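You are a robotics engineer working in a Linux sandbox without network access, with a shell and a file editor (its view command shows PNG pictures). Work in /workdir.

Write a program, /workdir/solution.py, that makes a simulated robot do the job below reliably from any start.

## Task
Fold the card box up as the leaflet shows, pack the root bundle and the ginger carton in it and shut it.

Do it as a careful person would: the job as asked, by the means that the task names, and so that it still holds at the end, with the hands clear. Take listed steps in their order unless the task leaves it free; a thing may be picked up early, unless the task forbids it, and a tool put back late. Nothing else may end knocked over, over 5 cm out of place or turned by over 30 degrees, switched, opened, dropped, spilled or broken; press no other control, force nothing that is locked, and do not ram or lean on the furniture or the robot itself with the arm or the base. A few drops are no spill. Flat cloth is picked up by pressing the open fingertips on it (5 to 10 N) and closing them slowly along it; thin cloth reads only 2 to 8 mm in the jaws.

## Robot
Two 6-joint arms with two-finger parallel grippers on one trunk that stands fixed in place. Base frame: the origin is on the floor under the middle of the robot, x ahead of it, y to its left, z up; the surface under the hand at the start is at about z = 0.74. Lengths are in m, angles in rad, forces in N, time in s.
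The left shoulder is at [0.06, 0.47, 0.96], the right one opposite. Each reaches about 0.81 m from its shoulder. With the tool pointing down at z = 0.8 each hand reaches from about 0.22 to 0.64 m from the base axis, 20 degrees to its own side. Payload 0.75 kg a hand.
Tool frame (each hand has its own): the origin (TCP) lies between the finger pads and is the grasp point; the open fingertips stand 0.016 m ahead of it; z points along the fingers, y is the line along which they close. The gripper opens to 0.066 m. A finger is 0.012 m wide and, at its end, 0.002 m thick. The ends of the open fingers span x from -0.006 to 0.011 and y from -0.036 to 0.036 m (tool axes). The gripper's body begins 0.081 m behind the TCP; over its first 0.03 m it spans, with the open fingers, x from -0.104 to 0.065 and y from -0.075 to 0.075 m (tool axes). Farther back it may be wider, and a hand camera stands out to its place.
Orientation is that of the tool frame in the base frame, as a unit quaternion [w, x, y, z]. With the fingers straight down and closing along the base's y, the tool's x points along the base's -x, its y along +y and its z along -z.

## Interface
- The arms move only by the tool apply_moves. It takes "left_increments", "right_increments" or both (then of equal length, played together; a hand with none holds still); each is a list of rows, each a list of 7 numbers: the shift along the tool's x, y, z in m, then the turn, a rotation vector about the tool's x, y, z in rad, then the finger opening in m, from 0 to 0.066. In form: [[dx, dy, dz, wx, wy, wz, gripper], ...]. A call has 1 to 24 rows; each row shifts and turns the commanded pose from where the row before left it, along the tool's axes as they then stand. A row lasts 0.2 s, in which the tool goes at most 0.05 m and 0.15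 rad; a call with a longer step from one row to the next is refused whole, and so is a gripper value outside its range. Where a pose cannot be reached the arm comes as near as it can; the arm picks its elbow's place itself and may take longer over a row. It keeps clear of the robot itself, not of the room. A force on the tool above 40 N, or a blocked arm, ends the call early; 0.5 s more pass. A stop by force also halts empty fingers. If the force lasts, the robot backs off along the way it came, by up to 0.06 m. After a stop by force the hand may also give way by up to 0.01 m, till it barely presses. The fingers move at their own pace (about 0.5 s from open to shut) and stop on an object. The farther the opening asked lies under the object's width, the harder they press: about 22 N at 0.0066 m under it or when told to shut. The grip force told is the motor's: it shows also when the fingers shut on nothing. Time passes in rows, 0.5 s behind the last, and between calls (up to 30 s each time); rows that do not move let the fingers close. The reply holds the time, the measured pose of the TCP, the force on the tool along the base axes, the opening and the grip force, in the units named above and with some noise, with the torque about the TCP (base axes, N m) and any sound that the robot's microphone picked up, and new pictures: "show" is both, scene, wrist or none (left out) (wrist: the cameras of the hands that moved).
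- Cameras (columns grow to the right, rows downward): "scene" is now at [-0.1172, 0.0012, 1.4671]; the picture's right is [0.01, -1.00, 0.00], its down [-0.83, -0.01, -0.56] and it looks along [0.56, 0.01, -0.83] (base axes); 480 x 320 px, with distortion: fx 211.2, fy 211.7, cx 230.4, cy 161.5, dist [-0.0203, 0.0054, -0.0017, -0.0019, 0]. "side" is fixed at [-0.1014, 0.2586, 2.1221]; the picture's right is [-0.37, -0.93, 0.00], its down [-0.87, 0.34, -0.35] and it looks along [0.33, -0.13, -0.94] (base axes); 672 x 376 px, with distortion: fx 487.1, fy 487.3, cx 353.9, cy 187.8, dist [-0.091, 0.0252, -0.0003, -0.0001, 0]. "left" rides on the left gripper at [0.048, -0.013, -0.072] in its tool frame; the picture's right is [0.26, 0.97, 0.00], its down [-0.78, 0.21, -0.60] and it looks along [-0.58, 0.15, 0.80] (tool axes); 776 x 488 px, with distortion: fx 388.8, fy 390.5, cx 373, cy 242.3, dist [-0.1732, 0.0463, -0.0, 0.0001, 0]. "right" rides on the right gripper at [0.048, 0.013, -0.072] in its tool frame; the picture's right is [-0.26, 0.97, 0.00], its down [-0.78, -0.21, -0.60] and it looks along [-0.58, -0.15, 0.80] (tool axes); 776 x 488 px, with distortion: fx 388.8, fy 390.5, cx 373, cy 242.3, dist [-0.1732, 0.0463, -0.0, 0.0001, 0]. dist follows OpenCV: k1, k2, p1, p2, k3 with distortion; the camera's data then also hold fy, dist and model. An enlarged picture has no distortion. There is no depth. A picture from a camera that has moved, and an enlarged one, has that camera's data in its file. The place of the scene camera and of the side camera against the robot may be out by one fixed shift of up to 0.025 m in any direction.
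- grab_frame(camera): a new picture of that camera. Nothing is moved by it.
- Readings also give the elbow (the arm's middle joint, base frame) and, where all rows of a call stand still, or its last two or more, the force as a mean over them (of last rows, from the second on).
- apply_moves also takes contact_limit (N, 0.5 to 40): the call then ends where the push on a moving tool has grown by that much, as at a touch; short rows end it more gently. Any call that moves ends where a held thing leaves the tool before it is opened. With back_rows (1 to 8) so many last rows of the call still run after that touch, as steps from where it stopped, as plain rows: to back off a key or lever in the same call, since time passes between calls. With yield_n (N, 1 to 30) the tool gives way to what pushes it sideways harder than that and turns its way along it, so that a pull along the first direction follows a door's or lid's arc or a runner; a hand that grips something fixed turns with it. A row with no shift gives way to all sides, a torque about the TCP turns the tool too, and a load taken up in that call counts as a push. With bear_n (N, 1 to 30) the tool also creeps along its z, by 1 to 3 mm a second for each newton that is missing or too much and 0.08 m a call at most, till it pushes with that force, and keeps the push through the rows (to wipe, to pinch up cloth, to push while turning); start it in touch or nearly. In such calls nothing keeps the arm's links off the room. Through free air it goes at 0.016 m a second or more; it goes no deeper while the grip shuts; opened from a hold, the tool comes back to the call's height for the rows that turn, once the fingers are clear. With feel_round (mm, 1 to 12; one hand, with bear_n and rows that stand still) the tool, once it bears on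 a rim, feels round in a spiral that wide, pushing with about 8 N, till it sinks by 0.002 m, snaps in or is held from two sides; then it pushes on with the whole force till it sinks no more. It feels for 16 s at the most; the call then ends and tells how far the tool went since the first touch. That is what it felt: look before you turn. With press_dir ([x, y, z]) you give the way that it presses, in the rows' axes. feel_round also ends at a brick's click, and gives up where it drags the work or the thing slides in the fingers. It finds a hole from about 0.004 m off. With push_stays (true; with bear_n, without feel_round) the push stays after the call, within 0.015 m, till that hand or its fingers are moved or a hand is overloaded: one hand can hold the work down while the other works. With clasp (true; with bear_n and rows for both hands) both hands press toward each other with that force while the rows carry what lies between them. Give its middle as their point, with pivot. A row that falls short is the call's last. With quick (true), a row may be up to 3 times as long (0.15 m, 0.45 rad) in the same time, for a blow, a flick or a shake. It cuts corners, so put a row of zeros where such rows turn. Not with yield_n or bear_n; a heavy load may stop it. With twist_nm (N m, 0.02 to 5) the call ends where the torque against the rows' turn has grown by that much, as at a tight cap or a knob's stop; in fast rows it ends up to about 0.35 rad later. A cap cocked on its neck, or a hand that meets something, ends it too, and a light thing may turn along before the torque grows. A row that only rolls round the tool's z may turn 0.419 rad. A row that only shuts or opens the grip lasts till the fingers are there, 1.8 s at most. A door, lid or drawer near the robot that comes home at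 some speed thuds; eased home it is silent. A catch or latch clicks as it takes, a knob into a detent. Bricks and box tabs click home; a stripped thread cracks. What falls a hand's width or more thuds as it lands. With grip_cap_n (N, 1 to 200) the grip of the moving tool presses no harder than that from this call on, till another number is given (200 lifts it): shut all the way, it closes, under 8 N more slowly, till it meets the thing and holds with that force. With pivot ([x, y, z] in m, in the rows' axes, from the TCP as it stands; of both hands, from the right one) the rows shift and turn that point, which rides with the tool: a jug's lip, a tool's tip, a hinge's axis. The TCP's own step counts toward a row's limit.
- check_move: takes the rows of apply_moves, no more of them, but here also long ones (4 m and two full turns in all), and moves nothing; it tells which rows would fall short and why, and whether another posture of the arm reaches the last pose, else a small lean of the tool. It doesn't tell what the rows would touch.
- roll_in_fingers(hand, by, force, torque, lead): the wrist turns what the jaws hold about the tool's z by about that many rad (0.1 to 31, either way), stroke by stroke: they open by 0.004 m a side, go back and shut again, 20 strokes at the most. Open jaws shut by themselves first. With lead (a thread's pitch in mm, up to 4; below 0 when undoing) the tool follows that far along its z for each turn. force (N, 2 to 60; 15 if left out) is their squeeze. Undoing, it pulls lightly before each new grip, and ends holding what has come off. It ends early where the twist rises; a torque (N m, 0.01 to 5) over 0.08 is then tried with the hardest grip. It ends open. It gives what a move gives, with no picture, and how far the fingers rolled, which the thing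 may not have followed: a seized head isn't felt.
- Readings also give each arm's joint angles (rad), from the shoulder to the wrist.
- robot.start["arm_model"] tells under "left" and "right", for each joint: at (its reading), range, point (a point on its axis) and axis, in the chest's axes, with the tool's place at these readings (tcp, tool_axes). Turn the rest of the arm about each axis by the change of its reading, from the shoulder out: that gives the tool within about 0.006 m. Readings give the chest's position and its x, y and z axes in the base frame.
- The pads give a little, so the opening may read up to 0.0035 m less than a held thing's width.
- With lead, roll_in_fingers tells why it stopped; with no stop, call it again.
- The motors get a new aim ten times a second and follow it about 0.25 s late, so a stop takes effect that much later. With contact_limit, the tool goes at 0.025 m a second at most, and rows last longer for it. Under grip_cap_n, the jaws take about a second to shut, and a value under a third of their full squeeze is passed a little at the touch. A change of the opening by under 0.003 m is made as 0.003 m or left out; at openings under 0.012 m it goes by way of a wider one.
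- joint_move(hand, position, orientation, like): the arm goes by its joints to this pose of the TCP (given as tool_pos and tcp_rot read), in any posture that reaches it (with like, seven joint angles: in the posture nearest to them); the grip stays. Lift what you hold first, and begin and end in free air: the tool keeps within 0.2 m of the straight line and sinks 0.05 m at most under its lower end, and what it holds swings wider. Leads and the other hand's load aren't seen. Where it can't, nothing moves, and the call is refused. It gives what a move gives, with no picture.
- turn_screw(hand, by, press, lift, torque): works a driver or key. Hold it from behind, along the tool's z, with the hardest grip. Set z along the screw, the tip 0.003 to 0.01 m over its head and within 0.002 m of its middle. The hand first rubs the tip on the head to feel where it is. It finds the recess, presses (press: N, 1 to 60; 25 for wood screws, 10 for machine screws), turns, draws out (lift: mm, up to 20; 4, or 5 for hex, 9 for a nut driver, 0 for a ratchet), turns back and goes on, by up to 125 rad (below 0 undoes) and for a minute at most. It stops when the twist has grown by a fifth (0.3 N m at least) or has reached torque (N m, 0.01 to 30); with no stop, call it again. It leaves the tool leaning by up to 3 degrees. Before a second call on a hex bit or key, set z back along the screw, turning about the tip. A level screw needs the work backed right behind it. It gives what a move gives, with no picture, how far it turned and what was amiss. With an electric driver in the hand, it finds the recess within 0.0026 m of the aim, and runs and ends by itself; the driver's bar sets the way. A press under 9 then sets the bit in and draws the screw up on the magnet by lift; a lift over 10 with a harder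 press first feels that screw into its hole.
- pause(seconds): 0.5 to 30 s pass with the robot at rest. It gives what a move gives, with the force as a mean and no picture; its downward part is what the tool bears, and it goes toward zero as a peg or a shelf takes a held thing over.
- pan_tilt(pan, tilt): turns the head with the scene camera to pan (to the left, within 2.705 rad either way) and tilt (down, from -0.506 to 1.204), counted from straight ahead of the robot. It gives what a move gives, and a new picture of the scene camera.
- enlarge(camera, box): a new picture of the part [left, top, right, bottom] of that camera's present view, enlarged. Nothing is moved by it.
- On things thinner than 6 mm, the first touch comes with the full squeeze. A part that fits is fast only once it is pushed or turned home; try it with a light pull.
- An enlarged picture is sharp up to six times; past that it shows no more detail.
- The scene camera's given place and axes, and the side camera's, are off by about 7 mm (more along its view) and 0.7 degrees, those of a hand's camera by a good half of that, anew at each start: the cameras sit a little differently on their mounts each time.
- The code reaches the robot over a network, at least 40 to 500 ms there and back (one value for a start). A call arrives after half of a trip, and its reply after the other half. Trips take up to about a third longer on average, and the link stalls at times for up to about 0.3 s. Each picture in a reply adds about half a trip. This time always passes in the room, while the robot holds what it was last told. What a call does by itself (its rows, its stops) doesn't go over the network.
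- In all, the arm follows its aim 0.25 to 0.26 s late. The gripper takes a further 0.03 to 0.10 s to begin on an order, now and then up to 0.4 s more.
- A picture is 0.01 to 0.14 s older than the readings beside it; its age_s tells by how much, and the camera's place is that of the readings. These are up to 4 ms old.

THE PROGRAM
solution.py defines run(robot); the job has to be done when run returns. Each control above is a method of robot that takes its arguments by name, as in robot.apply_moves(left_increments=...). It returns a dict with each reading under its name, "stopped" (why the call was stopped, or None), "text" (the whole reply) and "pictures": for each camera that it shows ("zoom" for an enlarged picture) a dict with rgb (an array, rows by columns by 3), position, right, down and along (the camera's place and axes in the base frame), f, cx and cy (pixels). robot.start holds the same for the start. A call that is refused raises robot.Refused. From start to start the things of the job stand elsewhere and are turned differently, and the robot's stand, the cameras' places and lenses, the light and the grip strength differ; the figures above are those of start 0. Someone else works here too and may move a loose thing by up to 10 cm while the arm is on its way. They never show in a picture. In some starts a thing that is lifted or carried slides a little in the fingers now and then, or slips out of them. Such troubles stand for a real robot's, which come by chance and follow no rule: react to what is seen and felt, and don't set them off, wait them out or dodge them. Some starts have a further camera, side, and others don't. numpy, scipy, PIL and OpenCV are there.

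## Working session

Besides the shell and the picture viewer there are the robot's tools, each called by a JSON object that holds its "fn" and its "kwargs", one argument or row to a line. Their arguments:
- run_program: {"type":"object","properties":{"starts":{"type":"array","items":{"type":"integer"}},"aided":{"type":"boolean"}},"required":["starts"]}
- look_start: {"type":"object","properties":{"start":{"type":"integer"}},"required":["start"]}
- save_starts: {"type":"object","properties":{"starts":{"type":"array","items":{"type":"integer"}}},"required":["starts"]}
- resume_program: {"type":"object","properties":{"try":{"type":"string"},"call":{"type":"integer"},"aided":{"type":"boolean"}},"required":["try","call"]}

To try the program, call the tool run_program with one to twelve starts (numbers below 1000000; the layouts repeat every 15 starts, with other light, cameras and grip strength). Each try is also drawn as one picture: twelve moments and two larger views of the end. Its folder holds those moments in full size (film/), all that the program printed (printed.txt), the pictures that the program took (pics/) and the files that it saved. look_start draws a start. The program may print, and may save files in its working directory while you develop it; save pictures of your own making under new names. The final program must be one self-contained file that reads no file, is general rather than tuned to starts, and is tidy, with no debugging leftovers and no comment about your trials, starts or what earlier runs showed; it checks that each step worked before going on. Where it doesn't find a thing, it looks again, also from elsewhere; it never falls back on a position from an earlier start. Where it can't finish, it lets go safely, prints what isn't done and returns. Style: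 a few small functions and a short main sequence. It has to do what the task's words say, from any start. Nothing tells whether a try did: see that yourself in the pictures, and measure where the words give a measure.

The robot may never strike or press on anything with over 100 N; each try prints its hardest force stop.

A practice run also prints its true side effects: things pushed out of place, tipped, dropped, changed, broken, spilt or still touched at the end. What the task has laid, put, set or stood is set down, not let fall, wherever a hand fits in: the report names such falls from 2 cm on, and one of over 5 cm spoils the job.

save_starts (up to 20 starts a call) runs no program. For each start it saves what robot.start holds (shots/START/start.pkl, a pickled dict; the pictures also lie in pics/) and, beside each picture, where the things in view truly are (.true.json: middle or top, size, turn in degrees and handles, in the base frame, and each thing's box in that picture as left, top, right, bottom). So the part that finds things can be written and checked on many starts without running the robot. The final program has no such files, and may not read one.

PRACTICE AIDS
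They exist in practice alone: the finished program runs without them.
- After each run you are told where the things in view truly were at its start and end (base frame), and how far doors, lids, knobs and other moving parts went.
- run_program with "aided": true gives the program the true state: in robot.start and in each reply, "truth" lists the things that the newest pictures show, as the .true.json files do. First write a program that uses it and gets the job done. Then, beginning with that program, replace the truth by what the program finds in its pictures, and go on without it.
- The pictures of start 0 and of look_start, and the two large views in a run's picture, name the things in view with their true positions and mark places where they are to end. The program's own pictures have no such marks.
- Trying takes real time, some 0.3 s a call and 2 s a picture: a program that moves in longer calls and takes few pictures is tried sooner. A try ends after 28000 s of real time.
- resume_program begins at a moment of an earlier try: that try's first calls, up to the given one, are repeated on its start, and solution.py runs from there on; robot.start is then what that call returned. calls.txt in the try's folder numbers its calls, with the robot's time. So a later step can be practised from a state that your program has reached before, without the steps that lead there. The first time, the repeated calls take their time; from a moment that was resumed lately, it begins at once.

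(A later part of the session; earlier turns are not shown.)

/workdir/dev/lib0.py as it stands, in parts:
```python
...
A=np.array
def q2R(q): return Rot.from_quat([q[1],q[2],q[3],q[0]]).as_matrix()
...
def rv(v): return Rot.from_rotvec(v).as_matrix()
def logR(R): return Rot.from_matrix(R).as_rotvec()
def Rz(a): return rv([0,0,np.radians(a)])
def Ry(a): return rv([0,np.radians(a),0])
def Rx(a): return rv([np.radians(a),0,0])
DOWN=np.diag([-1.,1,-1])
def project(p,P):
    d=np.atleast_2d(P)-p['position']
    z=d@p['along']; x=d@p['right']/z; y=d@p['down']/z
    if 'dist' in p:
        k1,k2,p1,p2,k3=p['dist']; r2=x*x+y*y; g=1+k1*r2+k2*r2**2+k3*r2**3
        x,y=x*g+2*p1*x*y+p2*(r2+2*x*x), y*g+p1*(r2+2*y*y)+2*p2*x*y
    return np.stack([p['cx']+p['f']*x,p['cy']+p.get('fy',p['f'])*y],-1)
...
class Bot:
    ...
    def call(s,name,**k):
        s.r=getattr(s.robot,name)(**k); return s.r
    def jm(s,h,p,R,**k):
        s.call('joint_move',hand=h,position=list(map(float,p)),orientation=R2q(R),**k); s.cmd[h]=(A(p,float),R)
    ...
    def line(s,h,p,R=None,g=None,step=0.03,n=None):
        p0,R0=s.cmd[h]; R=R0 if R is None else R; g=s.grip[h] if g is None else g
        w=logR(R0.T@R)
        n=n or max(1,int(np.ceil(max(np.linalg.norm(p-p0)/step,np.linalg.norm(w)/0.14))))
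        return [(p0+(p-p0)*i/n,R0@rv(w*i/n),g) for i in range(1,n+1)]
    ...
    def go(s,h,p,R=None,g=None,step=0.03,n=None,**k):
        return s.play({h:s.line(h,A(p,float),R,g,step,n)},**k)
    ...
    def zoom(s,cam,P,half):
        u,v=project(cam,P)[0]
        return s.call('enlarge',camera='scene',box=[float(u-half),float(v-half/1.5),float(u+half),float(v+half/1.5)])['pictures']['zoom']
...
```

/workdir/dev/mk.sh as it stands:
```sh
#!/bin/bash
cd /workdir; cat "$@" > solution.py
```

View /tmp/a.png

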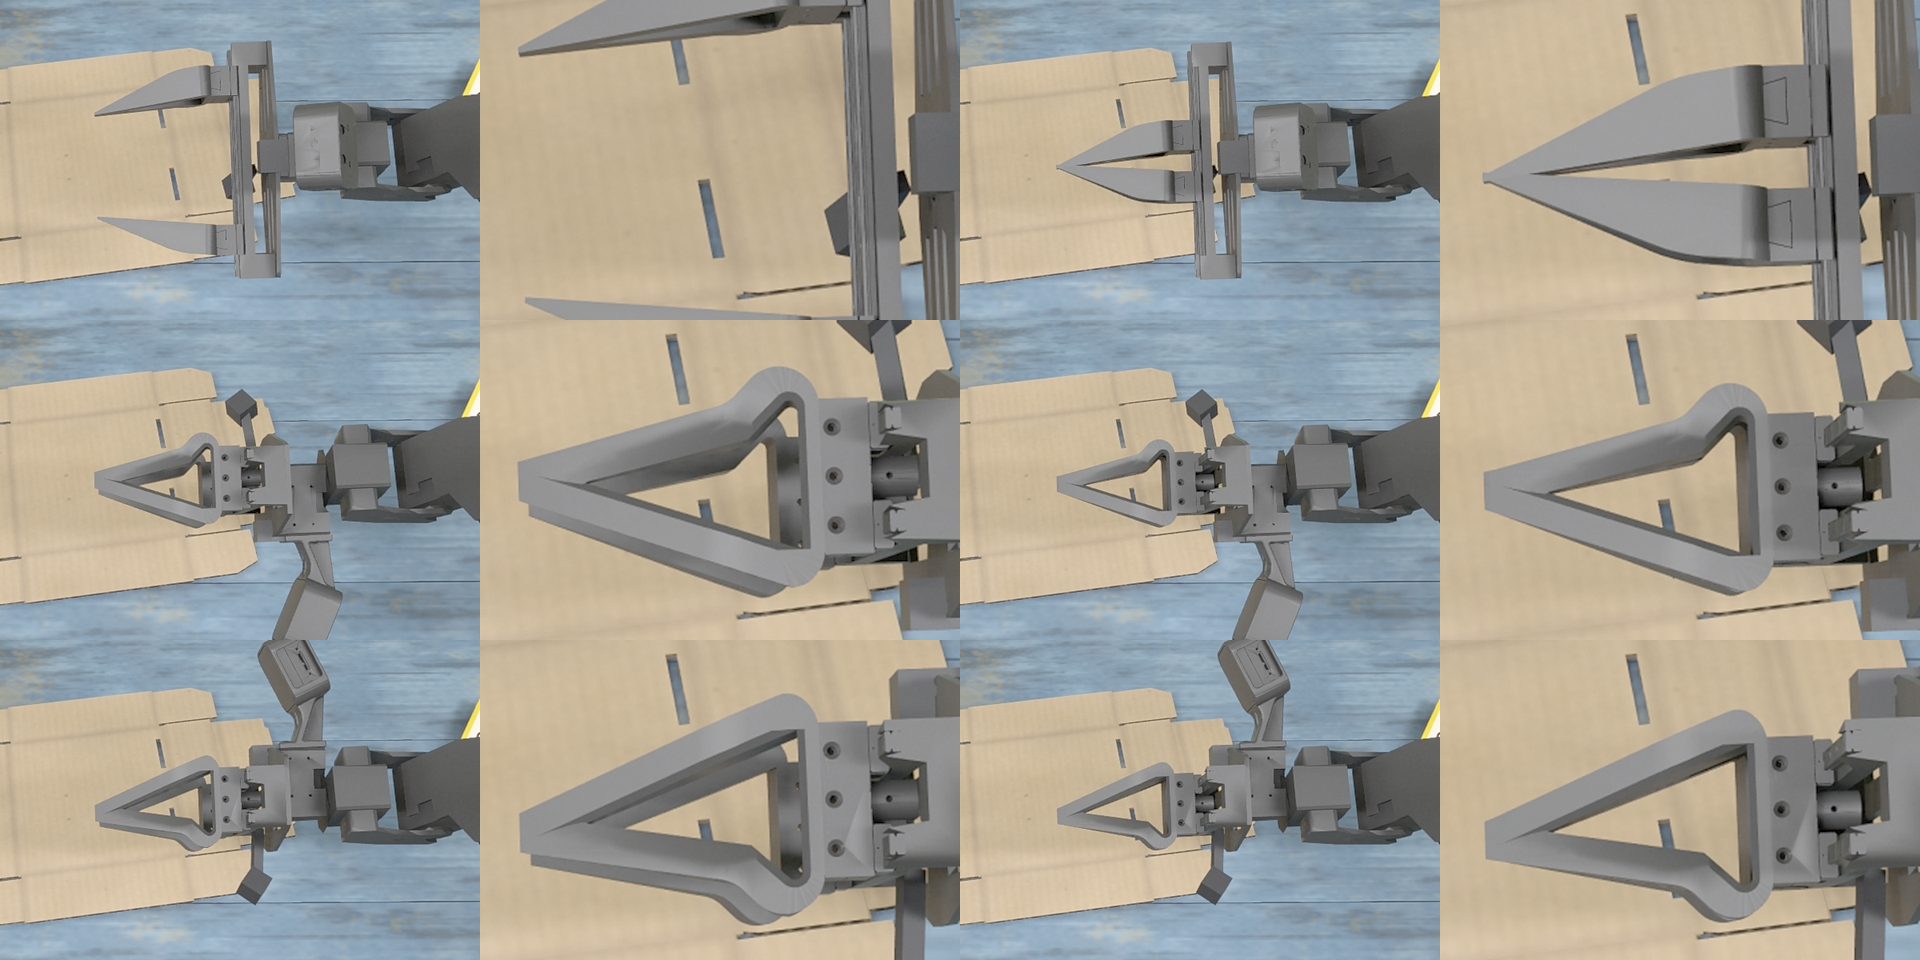

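```bash
cd /workdir; cat >> dev/lib0.py <<'E'
SIDE={'left':1.,'right':-1.}
L1=np.hypot(0.3,0.0596); A1=np.arctan2(0.0596,0.3); L2=0.3; L3=0.1997
TOOL0=A([[0,0,1.],[0,1,0],[-1,0,0]])
def _r(ax,a):
    c,s=np.cos(a),np.sin(a)
    return A([[1,0,0],[0,c,-s],[0,s,c]]) if ax==0 else A([[c,0,s],[0,1,0],[-s,0,c]]) if ax==1 else A([[c,-s,0],[s,c,0],[0,0,1]])
def fk(h,q,full=False):
    s=SIDE[h]; sh=A([0.06,0.47*s,0.96])
    R1=_r(2,-s*q[0]); el=sh+R1@A([np.sin(q[1]+A1),0,np.cos(q[1]+A1)])*L1
    R3=R1@_r(1,q[1]+q[2]-np.pi/2); w=el+R3[:,0]*L2
    R=R3@_r(0,-s*q[3])@_r(1,q[4])@_r(0,-s*q[5])@TOOL0
    return (w+R[:,2]*L3,R,el,w) if full else (w+R[:,2]*L3,R)
LIM=A([[-3.054,3.054],[-1.815,1.2217],[0.035,3.106],[-3.054,3.054],[-1.8326,2.199],[-3.054,3.054]])
def ik(h,p,R,near=None):
    s=SIDE[h]; d=p-R[:,2]*L3-A([0.06,0.47*s,0.96])
    az=np.arctan2(d[1],d[0]); r=np.hypot(d[0],d[1]); D=np.linalg.norm(d)
    if D>L1+L2-1e-4: return None
    a=np.arctan2(r,d[2])-np.arccos((L1**2+D*D-L2**2)/(2*L1*D))
    pitch=np.arctan2(-(d[2]-L1*np.cos(a)),r-L1*np.sin(a))
    M=(_r(2,az)@_r(1,pitch)).T@R@TOOL0.T
    b=np.arccos(np.clip(M[0,0],-1,1)); a4=np.arctan2(M[1,0],-M[2,0]); a6=np.arctan2(M[0,1],M[0,2])
    wrap=lambda x:(x+np.pi)%(2*np.pi)-np.pi
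    sols=[A([-s*az,a-A1,pitch+np.pi/2-a+A1,wrap(-s*a4+k),b if k==0 else -b,wrap(-s*a6+k)]) for k in (0,np.pi)]
    if near is None: return sols[0]
    return min(sols,key=lambda q:np.abs(q-near)[3:].sum())
def joints(r,h): return A(r[h+'_joint angles'])[[0,1,3,4,5,6]]
E
python3 - <<'E'
import sys; sys.path.insert(0,'/workdir/dev')
from lib0 import *
for s in range(4):
    d=pickle.load(open(f'/workdir/shots/{s}/start.pkl','rb'))
    for h in SIDE:
        q=joints(d,h); p,R=fk(h,q); 
        print((p-d[h+'_tool_pos'])*1000, np.degrees(logR(R.T@q2R(d[h+'_tcp_rot']))), ik(h,A(d[h+'_tool_pos']),q2R(d[h+'_tcp_rot']))-q)
E
cat > dev/e2.py <<'E'
def run(robot):
    b=Bot(robot); log=[]
    b.jm('left',[0.25,0.5,1.0],DOWN); b.jm('right',[0.25,-0.5,1.0],DOWN)
    rng=np.random.default_rng(0)
    for h in ('right','left'):
        s=SIDE[h]
        for p,R in ((A([0.35,0.1*s,0.85]),DOWN),(A([0.38,0.05*s,0.85]),Rx(-45*s)@Rz(90*s)@DOWN)):
            try: b.jm(h,p,R)
            except robot.Refused as e: print(e); continue
            q0=joints(b.r,h); q0=ik(h,p,R,q0); print(h,'q0',q0,joints(b.r,h))
            for j in range(6):
                for d in (0.1,0.0,0.02,0.04,0.06,0.05,0.04,0.02,-0.1):
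                    q=q0.copy(); q[j]+=d
                    b.go(h,*fk(h,q),n=2)
                    e=joints(b.r,h)-q
                    print(h,j,d,np.round(e*1000).astype(int),b.r[h+'_ft_force'])
                b.go(h,*fk(h,q0),n=2)
        b.jm(h,[0.25,0.5*s,1.0],DOWN)
E
dev/mk.sh dev/lib0.py dev/e2.py
```

```text
[ 0.0064 -0.1172 -0.3743] [-0.0152 -0.097  -0.0005] [ 0.0005 -0.0011  0.0003 -0.0015 -0.0001  0.0007]
[-0.1473  0.3175 -0.1945] [-0.089  -0.0447  0.1202] [-0.001  -0.0017  0.0017  0.0004 -0.0017  0.0012]
[-0.1656  0.3963  0.2818] [ 0.025  -0.1653 -0.008 ] [ 0.001   0.      0.0008 -0.0021 -0.0029  0.001 ]
[-0.1389  0.511  -0.1841] [ 0.0759 -0.1727  0.1152] [-0.0003 -0.0018  0.0014 -0.0022 -0.0021  0.0021]
[-0.3248 -0.2513  0.5088] [-0.0217 -0.0409 -0.1004] [-0.0006  0.0002  0.0015 -0.0008 -0.0018  0.0013]
[ 0.2019 -0.1332 -0.0429] [-0.0794  0.062   0.0097] [-0.0002 -0.0004  0.0004  0.0017 -0.0004 -0.0002]
[-0.2069 -0.148  -0.3328] [ 0.1016  0.0204 -0.1141] [-0.0012 -0.0008  0.0001  0.0014 -0.0005  0.0008]
[-0.1088  0.0847 -0.4182] [-0.053  -0.0278 -0.0176] [-0.0005 -0.0008 -0.0002  0.0004  0.0001 -0.0008]
```

{"fn": "run_program", "kwargs": {
  "starts": [13]
}}

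```text
start 13: the program ran to its end; ended at 258 s after 248 calls; force stops 0; side effects: none; picture: runs/004_start13/film.png
truly, at the start (base frame, m): card box middle [0.285, 0.094, 0.741], turned -97.0 degrees; root bundle middle [0.488, 0.332, 0.751], turned 52.0 degrees; card box inside top [0.287, 0.093, 0.743], turned -97.0 degrees; ginger carton middle [0.369, -0.083, 0.75], turned -7.0 degrees; card box left back ear middle [0.397, 0.181, 0.741], turned to 0.0 degrees (shut 90.0, open 0.0); card box left lid wing middle [0.494, 0.16, 0.741], turned to 0.0 degrees (shut 90.0, open 0.0); card box left side middle [0.297, 0.194, 0.741], turned to -0.0 degrees (shut 90.0, open 0.0); box leaflet middle [0.706, 0.438, 0.873], turned -90.0 degrees; card box right side middle [0.273, -0.006, 0.741], turned to -0.0 degrees (shut 90.0, open 0.0); card box back wall middle [0.385, 0.082, 0.741], turned to -0.0 degrees (shut 90.0, open 0.0); card box right back ear middle [0.373, -0.018, 0.741], turned to 0.0 degrees (shut 90.0, open 0.0); card box lid middle [0.48, 0.07, 0.741], turned to 0.0 degrees (shut 90.0, open 0.0); card box front wall middle [0.185, 0.106, 0.741], turned to -0.0 degrees (shut 90.0, open 0.0); card box left front ear middle [0.196, 0.206, 0.741], turned to -0.0 degrees (shut 90.0, open 0.0); card box lid flap middle [0.57, 0.059, 0.741], turned to 0.0 degrees (shut 90.0, open 0.0); card box right lid wing middle [0.472, -0.02, 0.741], turned to 0.0 degrees (shut 90.0, open 0.0)
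truly, at the end (base frame, m): card box middle [0.285, 0.094, 0.741], turned -97.0 degrees; root bundle middle [0.488, 0.332, 0.751], turned 52.0 degrees; card box inside top [0.287, 0.093, 0.743], turned -97.0 degrees; ginger carton middle [0.369, -0.083, 0.75], turned -7.0 degrees; card box left front ear middle [0.196, 0.206, 0.741], turned to -0.0 degrees (shut 90.0, open 0.0); card box left side middle [0.297, 0.194, 0.741], turned to -0.0 degrees (shut 90.0, open 0.0); card box left back ear middle [0.397, 0.181, 0.741], turned to 0.0 degrees (shut 90.0, open 0.0)
truly, parts that move: card box left back ear turns from 90 (shut) to 0 (open) degrees: 0 at the start, 0 to 0 on the way, 0 at the end; card box left lid wing turns from 90 (shut) to 0 (open) degrees: 0 at the start, 0 to 0 on the way, 0 at the end; card box left side turns from 90 (shut) to 0 (open) degrees: -0 at the start, -0 to -0 on the way, -0 at the end; card box right side turns from 90 (shut) to 0 (open) degrees: -0 at the start, -0 to -0 on the way, -0 at the end; card box back wall turns from 90 (shut) to 0 (open) degrees: -0 at the start, -0 to -0 on the way, -0 at the end; card box right back ear turns from 90 (shut) to 0 (open) degrees: 0 at the start, 0 to 0 on the way, 0 at the end; card box lid turns from 90 (shut) to 0 (open) degrees: 0 at the start, 0 to 0 on the way, 0 at the end; card box front wall turns from 90 (shut) to 0 (open) degrees: -0 at the start, -0 to -0 on the way, -0 at the end
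 -0.7, -3.2]
left 0 0.05 [ 3 26  4  3 -1 -7] [1.9, -3.8, -1.6]
left 0 0.04 [ 0 26  4 -4 -1 -7] [1.5, -2.3, -2.8]
left 0 0.02 [ 1 26  4  1  2 -7] [2.0, -2.2, -0.5]
left 0 -0.1 [ 3 24  5 -6  0 -1] [3.6, -3.8, -1.3]
left 1 0.1 [ -1   1   9   7  -1 -14] [0.2, -0.4, 4.4]
left 1 0.0 [  0  45  12  14  -1 -24] [11.6, -9.8, -8.4]
left 1 0.02 [  0  21  14   5  -3 -12] [-3.9, 2.9, -1.7]
left 1 0.04 [ 0  5  5 -7  0  4] [-10.2, 8.2, 4.2]
left 1 0.06 [ 0  4  5  0  2 -8] [-2.7, 1.3, 5.6]
left 1 0.05 [  0  14   5 -13   2   6] [-2.9, 1.5, 0.3]
left 1 0.04 [ 0 24  5 -9  2  0] [-2.0, -0.3, -2.2]
left 1 0.02 [ 0 42  4 -7  0  4] [4.5, -4.6, -9.1]
left 1 -0.1 [ -1  45   4 -13   2   4] [5.2, -5.9, -8.3]
left 2 0.1 [-5  3 -6 -6  4  0] [2.2, -0.1, 4.1]
left 2 0.0 [ -1   3   9 -14   6   9] [-10.2, 6.5, 3.6]
left 2 0.02 [-1  3 -4 -6  4  2] [-2.4, -0.4, 4.0]
left 2 0.04 [-1  5 -3 -6  4 -3] [1.3, -2.5, 4.3]
left 2 0.06 [ -1   5  -6 -11   0   7] [0.9, 0.8, 4.4]
left 2 0.05 [-1  6  1 -9  2  7] [-3.5, 3.1, 3.9]
left 2 0.04 [-1  6  7  0  2 -3] [-3.4, 3.1, 4.9]
left 2 0.02 [ -1   8   3 -18   2  13] [-9.6, 8.1, 3.8]
left 2 -0.1 [-1  8 22  1  2 -5] [-7.1, 6.3, 2.2]
left 3 0.1 [ -1   8   5 -20   2   7] [-7.8, 6.8, 4.0]
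left 3 0.0 [-1  8  4 -6  4  7] [-8.4, 6.6, 2.7]
left 3 0.02 [ -1   8   2 -10   4   4] [-7.6, 5.4, 4.2]
left 3 0.04 [ -1  10  -2 -21   4   9] [-8.6, 7.7, 4.3]
left 3 0.06 [-1 10 -2 -8  2  0] [0.4, 0.4, 4.0]
left 3 0.05 [-1 10  0  5  2 -3] [2.1, -1.7, 3.2]
left 3 0.04 [-1 10  0 -4  2  6] [-3.1, 1.7, 3.0]
left 3 0.02 [-1 10  0 -6  2  4] [-2.3, 2.5, 3.4]
left 3 -0.1 [-1 10  0  0  4  6] [-3.9, 2.0, 2.8]
left 4 0.1 [-1 12  0 -2 -5 -3] [0.9, -1.9, 2.3]
left 4 0.0 [-1 12  0 -2 11 -3] [-0.4, -0.4, 3.9]
left 4 0.02 [-1 12  0 -2 -2 -1] [-1.6, 1.4, 4.0]
left 4 0.04 [-1 12  0  0 -3 -5] [0.0, -1.2, 2.7]
left 4 0.06 [-1 12  0  1  1 -5] [-2.2, 0.8, 3.7]
left 4 0.05 [-1 12  2  0 10 -5] [1.2, -1.0, 4.0]
left 4 0.04 [-1 12  2  0 11 -3] [-2.2, 2.7, 3.8]
left 4 0.02 [-1 13  2  0  8 -3] [-1.3, 1.4, 3.1]
left 4 -0.1 [-1 13  2 -6 11  0] [0.0, 0.5, 2.1]
left 5 0.1 [-1 13  4 -9  2  5] [-5.0, 4.7, 0.2]
left 5 0.0 [ -1  13   4 -13   0  20] [-5.2, 6.5, 2.0]
left 5 0.02 [ -1  13   2 -11   0   5] [-3.4, 2.8, 1.6]
left 5 0.04 [-1 13  2 -4  0 -8] [-2.2, 1.0, 2.2]
left 5 0.06 [ -1  13   2 -11   0   3] [-5.8, 4.7, 2.1]
left 5 0.05 [-1 13  2 -9  2  8] [-8.7, 7.0, 2.9]
left 5 0.04 [-1 13  0 -9  2  2] [-5.7, 3.4, 4.1]
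left 5 0.02 [-1 13  0 -4  2  3] [-1.6, 1.6, 2.5]
left 5 -0.1 [-1 15  0 -2  4  6] [-4.9, 2.2, 3.1]
```

```bash
cd /workdir; grep -E "^right" runs/004_start13/printed.txt | cut -c7-45 | pr -3 -t -w 130; grep q0 runs/004_start13/printed.txt
```

```text
q0 [0.906  0.5335 1.5164 0.	1.0917	   4 0.1 [ 2 12	 2  0 -7  0] [1.6, 2.6, 0.    2 0.1 [-5	 5 -6 -6  4  2] [1.6, 1.3, 3.
0 0.1 [-9  2 11	 3  4 -4] [-8.6, -14.4,	   4 0.0 [ 2 12	 2  2  8 -2] [1.9, 3.0, 2.    2 0.0 [ 2	 6 19 -2  0  4] [-5.8, -7.8,
0 0.0 [ 0  5  4	 5  4 -7] [-2.1, -2.0,	   4 0.02 [ 2 12  2  2	0 -2] [-4.4, -4.5,    2 0.02 [	2   6  -2 -14  -1  13] [-0.3,
0 0.02 [-8  5  6  5  4 -5] [-2.3, -4.0,	   4 0.04 [  2	12   4	 2 -10	-2] [4.0,     2 0.04 [ 2  8 -5 -2 -1 -5] [0.8, 2.8, 4
0 0.04 [-5  7  6  5  4 -4] [-9.4, -13.1	   4 0.06 [ 2 12  6  2 -5 -2] [-3.9, -4.8,    2 0.06 [ 0  8 -7 -7  0 11] [2.1, 1.7, 3
0 0.06 [-4  7  6  0  4	0] [-7.2, -11.8	   4 0.05 [ 2 12  6  2	6 -2] [-5.1, -6.4,    2 0.05 [	0   8	6 -11	0  13] [-9.0,
0 0.05 [ 2  7  6  3  2 -4] [-4.4, -5.8,	   4 0.04 [ 2 12  6  2	2 -2] [0.0, -1.0,     2 0.04 [ 2  8  9 -4  0  0] [-10.1, -7.7
0 0.04 [ 3  7  6  3  2 -2] [-1.1, 0.8,	   4 0.02 [ 2 14  4  2	5 -2] [-2.0, -3.5,    2 0.02 [	2  10	5 -16	4  11] [-8.7,
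0 0.02 [ 3  7  4  3  2 -2] [-4.1, -3.6,	   4 -0.1 [ 2 14  8  2	1 -2] [4.5, 6.7, 2    2 -0.1 [	2  12	4 -14	6  16] [-9.4,
0 -0.1 [ 7 11  1  3  9	2] [-6.8, -6.4,	   5 0.1 [ 2 14	 8  2 -1 -1] [2.6, 2.2, 0.    3 0.1 [-1 10  5 -6 -1  0] [6.4, 2.8, 0.
1 0.1 [-2  1  2 -2  6 -4] [-1.7, -1.0,	   5 0.0 [ 2 14	 9  2 -5  9] [5.5, 6.1, 1.    3 0.0 [-1 10  5 -2  2  4] [-5.8, -4.1,
1 0.0 [-2 45  2	 2  1 -4] [4.0, 5.8, -6	   5 0.02 [ 2 14  9  2 -5 -3] [2.4, 1.8, 1    3 0.02 [ -1  10	5 -17	2   7] [-4.7,
1 0.02 [-2 25  2  2  4 -4] [-2.0, -3.5,	   5 0.04 [ 2 14  9  2 -5 -5] [2.1, 3.2, 1    3 0.04 [ -1  10	4 -12	2   6] [-4.4,
1 0.04 [ 0  4  6  0 -1 -2] [1.6, 1.5, 3	   5 0.06 [ 2 14  9  2 -6 -3] [5.6, 7.2, 1    3 0.06 [-1 10  4 -6  6  0] [-3.6, -2.8,
1 0.06 [ 0  6  8  0 -3	0] [-4.8, -7.1,	   5 0.05 [ 0 14  9  5 -5 -5] [-2.4, -1.9,    3 0.05 [-1 10  4 -5  2  4] [-2.7, -3.0,
1 0.05 [ 0 16  8  0 -3	0] [2.0, 1.5, 0	   5 0.04 [ 0 14  9  5 -5 -2] [4.7, 6.8, 1    3 0.04 [-1 10  4	5  0 -8] [-2.5, -0.2,
1 0.04 [ 0 26  8  3 -1 -2] [2.4, 5.3, -	   5 0.02 [ 0 14 11  5 -5  3] [1.7, 1.5, 1    3 0.02 [-1 12  4	6  2 -3] [-3.9, -3.3,
1 0.02 [ 0 41  8  2 -3 -4] [3.7, 4.4, -	   5 -0.1 [ 0 14 11  0 -5  4] [1.1, 3.0, 0    3 -0.1 [-1 12  4 -7  4  6] [-8.4, -5.2,
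1 -0.1 [-5 48  6  3  1 -9] [0.6, 3.0, -	   q0 [0.7167 0.519  1.7803 1.182  0.614      4 0.1 [-1 12  4 -2 -5  4] [-1.4, -1.5,
2 0.1 [-2  7 -9	 2 -1 -2] [0.6, 1.3, 3.	   0 0.1 [ 0 26	 4 -9  0  9] [2.2, 1.9, -3    4 0.0 [-1 12  2 -9 14  7] [-5.3, -4.7,
2 0.0 [ 0 11  8	 2 -1  2] [-10.2, -13.6	   0 0.0 [ 7 27	 2 -6 -1  6] [3.2, 3.0, -3    4 0.02 [-1 12  2 -4 -6  0] [-2.6, -2.2,
2 0.02 [ 0 11  3  2 -5	3] [3.0, 5.3, 2	   0 0.02 [ 0 26  2 -2 -5  0] [4.1, 3.2, -    4 0.04 [-1 12  2	3 -3 -7] [-2.2, -0.5,
2 0.04 [ 0 11  1 -2 -3	7] [3.9, 5.8, 1	   0 0.04 [ 0 26  2 -4 -5  6] [0.7, 0.3, -    4 0.06 [-1 12  2	1 -2 -5] [-4.2, -2.8,
2 0.06 [ 0 11  7  0 -3	0] [3.9, 6.2, 1	   0 0.06 [-2 26  4 -4	0  6] [-0.5, -0.9,    4 0.05 [-1 13  2 -7  6  4] [-3.0, -2.4,
2 0.05 [ 0 11 17  0  1	0] [-5.5, -7.2,	   0 0.05 [  3	26   2	 8   0 -14] [4.0,     4 0.04 [-1 13  2 -9 13  4] [-7.6, -6.9,
2 0.04 [ 2 11 18  0 -1	2] [-6.4, -9.2,	   0 0.04 [ 2 26  2  3	0 -8] [2.5, 3.5, -    4 0.02 [-1 13  2 -4  8 -1] [-2.3, -1.9,
2 0.02 [ 2 11 17  2 -1	2] [-7.3, -8.8,	   0 0.02 [ 3 26  2 -2	0 -1] [-1.5, -0.6,    4 -0.1 [-1 13  2	5  8 -8] [5.5, 4.1, 1
2 -0.1 [ 2 12 20  0 -1	3] [-7.2, -9.0,	   0 -0.1 [  3	27   0	 3   0 -10] [4.6,     5 0.1 [-5 13  2 -9  6 -4] [-3.1, -3.5,
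3 0.1 [ 0 11  8 -6 -3 -4] [3.4, 5.8, 2.	   1 0.1 [ 2 11	 5  8 -5 -8] [-9.5, -7.5,     5 0.0 [-5 13  2 -9  4  6] [-2.1, -3.4,
3 0.0 [ 0 11 11	 5 -5  0] [-2.0, -2.3,	   1 0.0 [ 4 43	 5  8 -5 -5] [6.8, 4.7, -6    5 0.02 [-3 13  2 -7  4  3] [-4.6, -2.5,
3 0.02 [ 0 12 11 -3 -5	2] [-4.5, -6.6,	   1 0.02 [ 4 23  5  1 -5 -3] [-0.7, 0.8,     5 0.04 [-3 13  2 -4  4 -5] [-2.0, -0.3,
3 0.04 [ 0 12  9 -3 -3	2] [-4.2, -6.2,	   1 0.04 [ 2  6  5 -2 -3 -5] [-5.9, -3.6,    5 0.06 [ -3  13	2 -11	2   5] [-4.6,
3 0.06 [ 0 12  9 -6 -3	2] [-3.4, -5.8,	   1 0.06 [  0	 7   4	 5   0 -10] [-6.8,    5 0.05 [ -3  13	2 -13	6  11] [-7.8,
3 0.05 [ 0 12  9  4 -3	2] [-3.8, -4.1,	   1 0.05 [ 0 19  4 -9	2  4] [-6.3, -3.6,    5 0.04 [-3 15  0 -7  6 11] [-3.2, -4.9,
3 0.04 [ 0 12  9  7 -3 -2] [-2.9, -3.4,	   1 0.04 [-1 29  2 -2	2 -8] [3.2, 3.3, -    5 0.02 [-1 15  0	0  6 -4] [-2.6, -2.1,
3 0.02 [ 2 12  9 -1 -5	3] [-2.8, -5.4,	   1 0.02 [-1 42  2 -2	0  0] [7.2, 6.6, -    5 -0.1 [-1 15  2	1  4  1] [4.7, 2.7, 1
3 -0.1 [ 2 12  2  6  6	3] [-4.7, -8.6,	   1 -0.1 [ -5	42   7	 7   4 -15] [6.0,
right q0 [0.906  0.5335 1.5164 0.     1.0917 0.906 ] [0.901 0.538 1.529 0.002 1.096 0.897]
right q0 [0.7167 0.519  1.7803 1.182  0.614  1.3536] [0.721 0.546 1.778 1.175 0.614 1.354]
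left q0 [0.906  0.5335 1.5164 0.     1.0917 0.906 ] [0.902 0.536 1.529 0.    1.096 0.897]
left q0 [0.7167 0.519  1.7803 1.182  0.614  1.3536] [0.719 0.545 1.775 1.166 0.62  1.356]
```

```bash
cd /workdir; cat > dev/e3.py <<'E'
def run(robot):
    b=Bot(robot); log=[]
    b.jm('left',[0.2,0.6,1.0],DOWN); b.jm('right',[0.2,-0.6,1.0],DOWN)
    cam=b.call('pan_tilt',pan=0.15,tilt=0.95)['pictures']['scene']
    c=A([0.4013, 0.0376,0.743]); Rb=rv([0,0,0.142])
    log.append(('zoom',b.zoom(cam,c+Rb@A([0,0.06,0]),80)))
    for Y in (-0.11,0.0,0.13,0.24):
        for X in (-0.06,0.06):
            log.append(('zoom',b.zoom(cam,c+Rb@A([X,Y,0]),34)))
    rng=np.random.default_rng(1)
    for h in ('right','left'):
        s=SIDE[h]; n=0
        b.jm(h,[0.33,0.1*s,0.95],DOWN)
        while n<22:
            tilt=rng.uniform(0,50); az=rng.uniform(-30,110)*s; roll=rng.choice([0,90,-90,180])+rng.uniform(-15,15)
            R=Rz(-az)@Ry(-tilt)@Rz(roll)@DOWN
            look=R@A([-0.58*0.9,0.15*s,0.85])
            if look[2]>-0.55: continue
            tgt=c+Rb@A([rng.uniform(-.05,.05),rng.uniform(-0.05,0.15),0])
            cp=tgt-look*rng.uniform(0.22,0.32)
            p=cp-R@A([0.048,-0.013*s,-0.072])
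            if p[2]<0.83 or p[0]<0.25 or p[0]>0.48 or p[1]>0.22: continue
            q=ik(h,p,R,joints(b.r,h))
            if q is None or np.any(q<LIM[:,0]+0.2) or np.any(q>LIM[:,1]-0.15) or q[2]<0.6: continue
            _,_,el,w=fk(h,q,True)
            if w[0]<0.2 and w[2]<1.0: continue
            try: b.jm(h,p,R)
            except robot.Refused as e: print(e); continue
            r=b.call('apply_moves',**{h+'_increments':[[0,0,0,0,0,0,0.066]]},show='wrist')
            log.append((h,{k:v for k,v in r.items() if k!='truth'})); n+=1
        b.jm(h,[0.33,0.1*s,1.0],DOWN)
        b.jm(h,[0.2,0.6*s,1.0],DOWN)
    pickle.dump(log,open('log.pkl','wb'))
E
dev/mk.sh dev/lib0.py dev/e3.py
```

```text
(no output)
```

{"fn": "run_program", "kwargs": {
  "starts": [14]
}}

```text
start 14: the program ran to its end; ended at 164 s after 106 calls; force stops 0; side effects: none; picture: runs/005_start14/film.png
truly, at the start (base frame, m): card box middle [0.401, 0.038, 0.741], turned 8.0 degrees; root bundle middle [0.316, 0.432, 0.751], turned -160.0 degrees; card box inside top [0.401, 0.039, 0.743], turned 8.0 degrees; ginger carton middle [0.449, -0.339, 0.75], turned -29.0 degrees; box leaflet middle [0.6, 0.38, 0.873], turned -81.0 degrees; card box right lid wing middle [0.462, 0.248, 0.741], turned to 0.0 degrees (shut 90.0, open 0.0); card box lid flap middle [0.361, 0.322, 0.741], turned to 0.0 degrees (shut 90.0, open 0.0); card box lid middle [0.374, 0.232, 0.741], turned to 0.0 degrees (shut 90.0, open 0.0); card box right back ear middle [0.487, 0.151, 0.741], turned to 0.0 degrees (shut 90.0, open 0.0); card box left front ear middle [0.316, -0.078, 0.741], turned to -0.0 degrees (shut 90.0, open 0.0); card box inner wall middle [0.423, -0.116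, 0.741], turned to 0.0 degrees (shut 90.0, open 0.0); card box wall top middle [0.419, -0.089, 0.741], turned to -0.0 degrees (shut 90.0, open 0.0); card box front wall middle [0.416, -0.062, 0.741], turned to -0.0 degrees (shut 90.0, open 0.0); card box back wall middle [0.387, 0.137, 0.741], turned to -0.0 degrees (shut 90.0, open 0.0); card box left lid wing middle [0.284, 0.222, 0.741], turned to 0.0 degrees (shut 90.0, open 0.0); card box left side middle [0.302, 0.023, 0.741], turned to -0.0 degrees (shut 90.0, open 0.0)
truly, at the end (base frame, m): card box middle [0.401, 0.038, 0.741], turned 8.0 degrees; root bundle middle [0.316, 0.432, 0.751], turned -160.0 degrees; card box inside top [0.401, 0.039, 0.743], turned 8.0 degrees; ginger carton middle [0.449, -0.339, 0.75], turned -29.0 degrees; card box lid flap middle [0.361, 0.322, 0.741], turned to 0.0 degrees (shut 90.0, open 0.0)
truly, parts that move: card box right lid wing turns from 90 (shut) to 0 (open) degrees: 0 at the start, 0 to 0 on the way, 0 at the end; card box lid flap turns from 90 (shut) to 0 (open) degrees: 0 at the start, 0 to 0 on the way, 0 at the end; card box lid turns from 90 (shut) to 0 (open) degrees: 0 at the start, 0 to 0 on the way, 0 at the end; card box right back ear turns from 90 (shut) to 0 (open) degrees: 0 at the start, 0 to 0 on the way, 0 at the end; card box left front ear turns from 90 (shut) to 0 (open) degrees: -0 at the start, -0 to -0 on the way, -0 at the end; card box inner wall turns from 90 (shut) to 0 (open) degrees: 0 at the start, 0 to 0 on the way, 0 at the end; card box wall top turns from 90 (shut) to 0 (open) degrees: -0 at the start, -0 to -0 on the way, -0 at the end; card box front wall turns from 90 (shut) to 0 (open) degrees: -0 at the start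, -0 to -0 on the way, -0 at the end
```

```bash
cd /workdir; ls runs/005_start14; cat > dev/rect.py <<'E'
import sys; sys.path.insert(0,'/workdir/dev')
from lib0 import *
log=pickle.load(open('/workdir/runs/005_start14/log.pkl','rb'))
c=A([0.4013, 0.0376,0.743]); Rb=rv([0,0,0.142])
k=3.5
Y,X=np.meshgrid(np.arange(-200,330,1/k),np.arange(-140,140,1/k))
P=np.stack([X.ravel(),Y.ravel(),0*X.ravel()],1)/1000@Rb.T+c
acc=np.zeros(X.shape+(3,)); W=np.zeros(X.shape)
for i,(t,p) in enumerate(log[:9]):
    uv=project(p,P).reshape(X.shape+(2,)).astype(np.float32)
    im=cv2.remap(p['rgb'],uv[...,0],uv[...,1],cv2.INTER_CUBIC)
    w=np.clip(np.minimum(np.minimum(uv[...,0],479-uv[...,0]),np.minimum(uv[...,1],319-uv[...,1]))-2,0,30)*(1e-4 if i==0 else 1)
    acc+=im*w[...,None]; W+=w
im=(acc/np.maximum(W,1e-9)[...,None]).astype(np.uint8)
np.save('/tmp/rect.npy',im)
im=im.copy()
for y in range(-200,330,20):
    cv2.putText(im,str(y),(int((y+200)*k)-12,12),0,0.4,(255,255,0),1); cv2.line(im,(int((y+200)*k),14),(int((y+200)*k),24),(255,255,0))
for x in range(-120,140,20):
    cv2.putText(im,str(x),(0,int((x+140)*k)+4),0,0.4,(255,255,0),1); cv2.line(im,(34,int((x+140)*k)),(44,int((x+140)*k)),(255,255,0))
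cv2.imwrite('/tmp/a.png',im[:,:,::-1])
I=[cv2.resize(r['pictures'][h]['rgb'],(388,244),interpolation=cv2.INTER_AREA) for h,r in log[9:]][::3][:15]
cv2.imwrite('/tmp/b.png',np.vstack([np.hstack(I[i:i+5]) for i in range(0,15,5)])[:,:,::-1])
E
python3 dev/rect.py
```

```text
calls.txt
film
film.png
log.pkl
pics
printed.txt
solution.py
```

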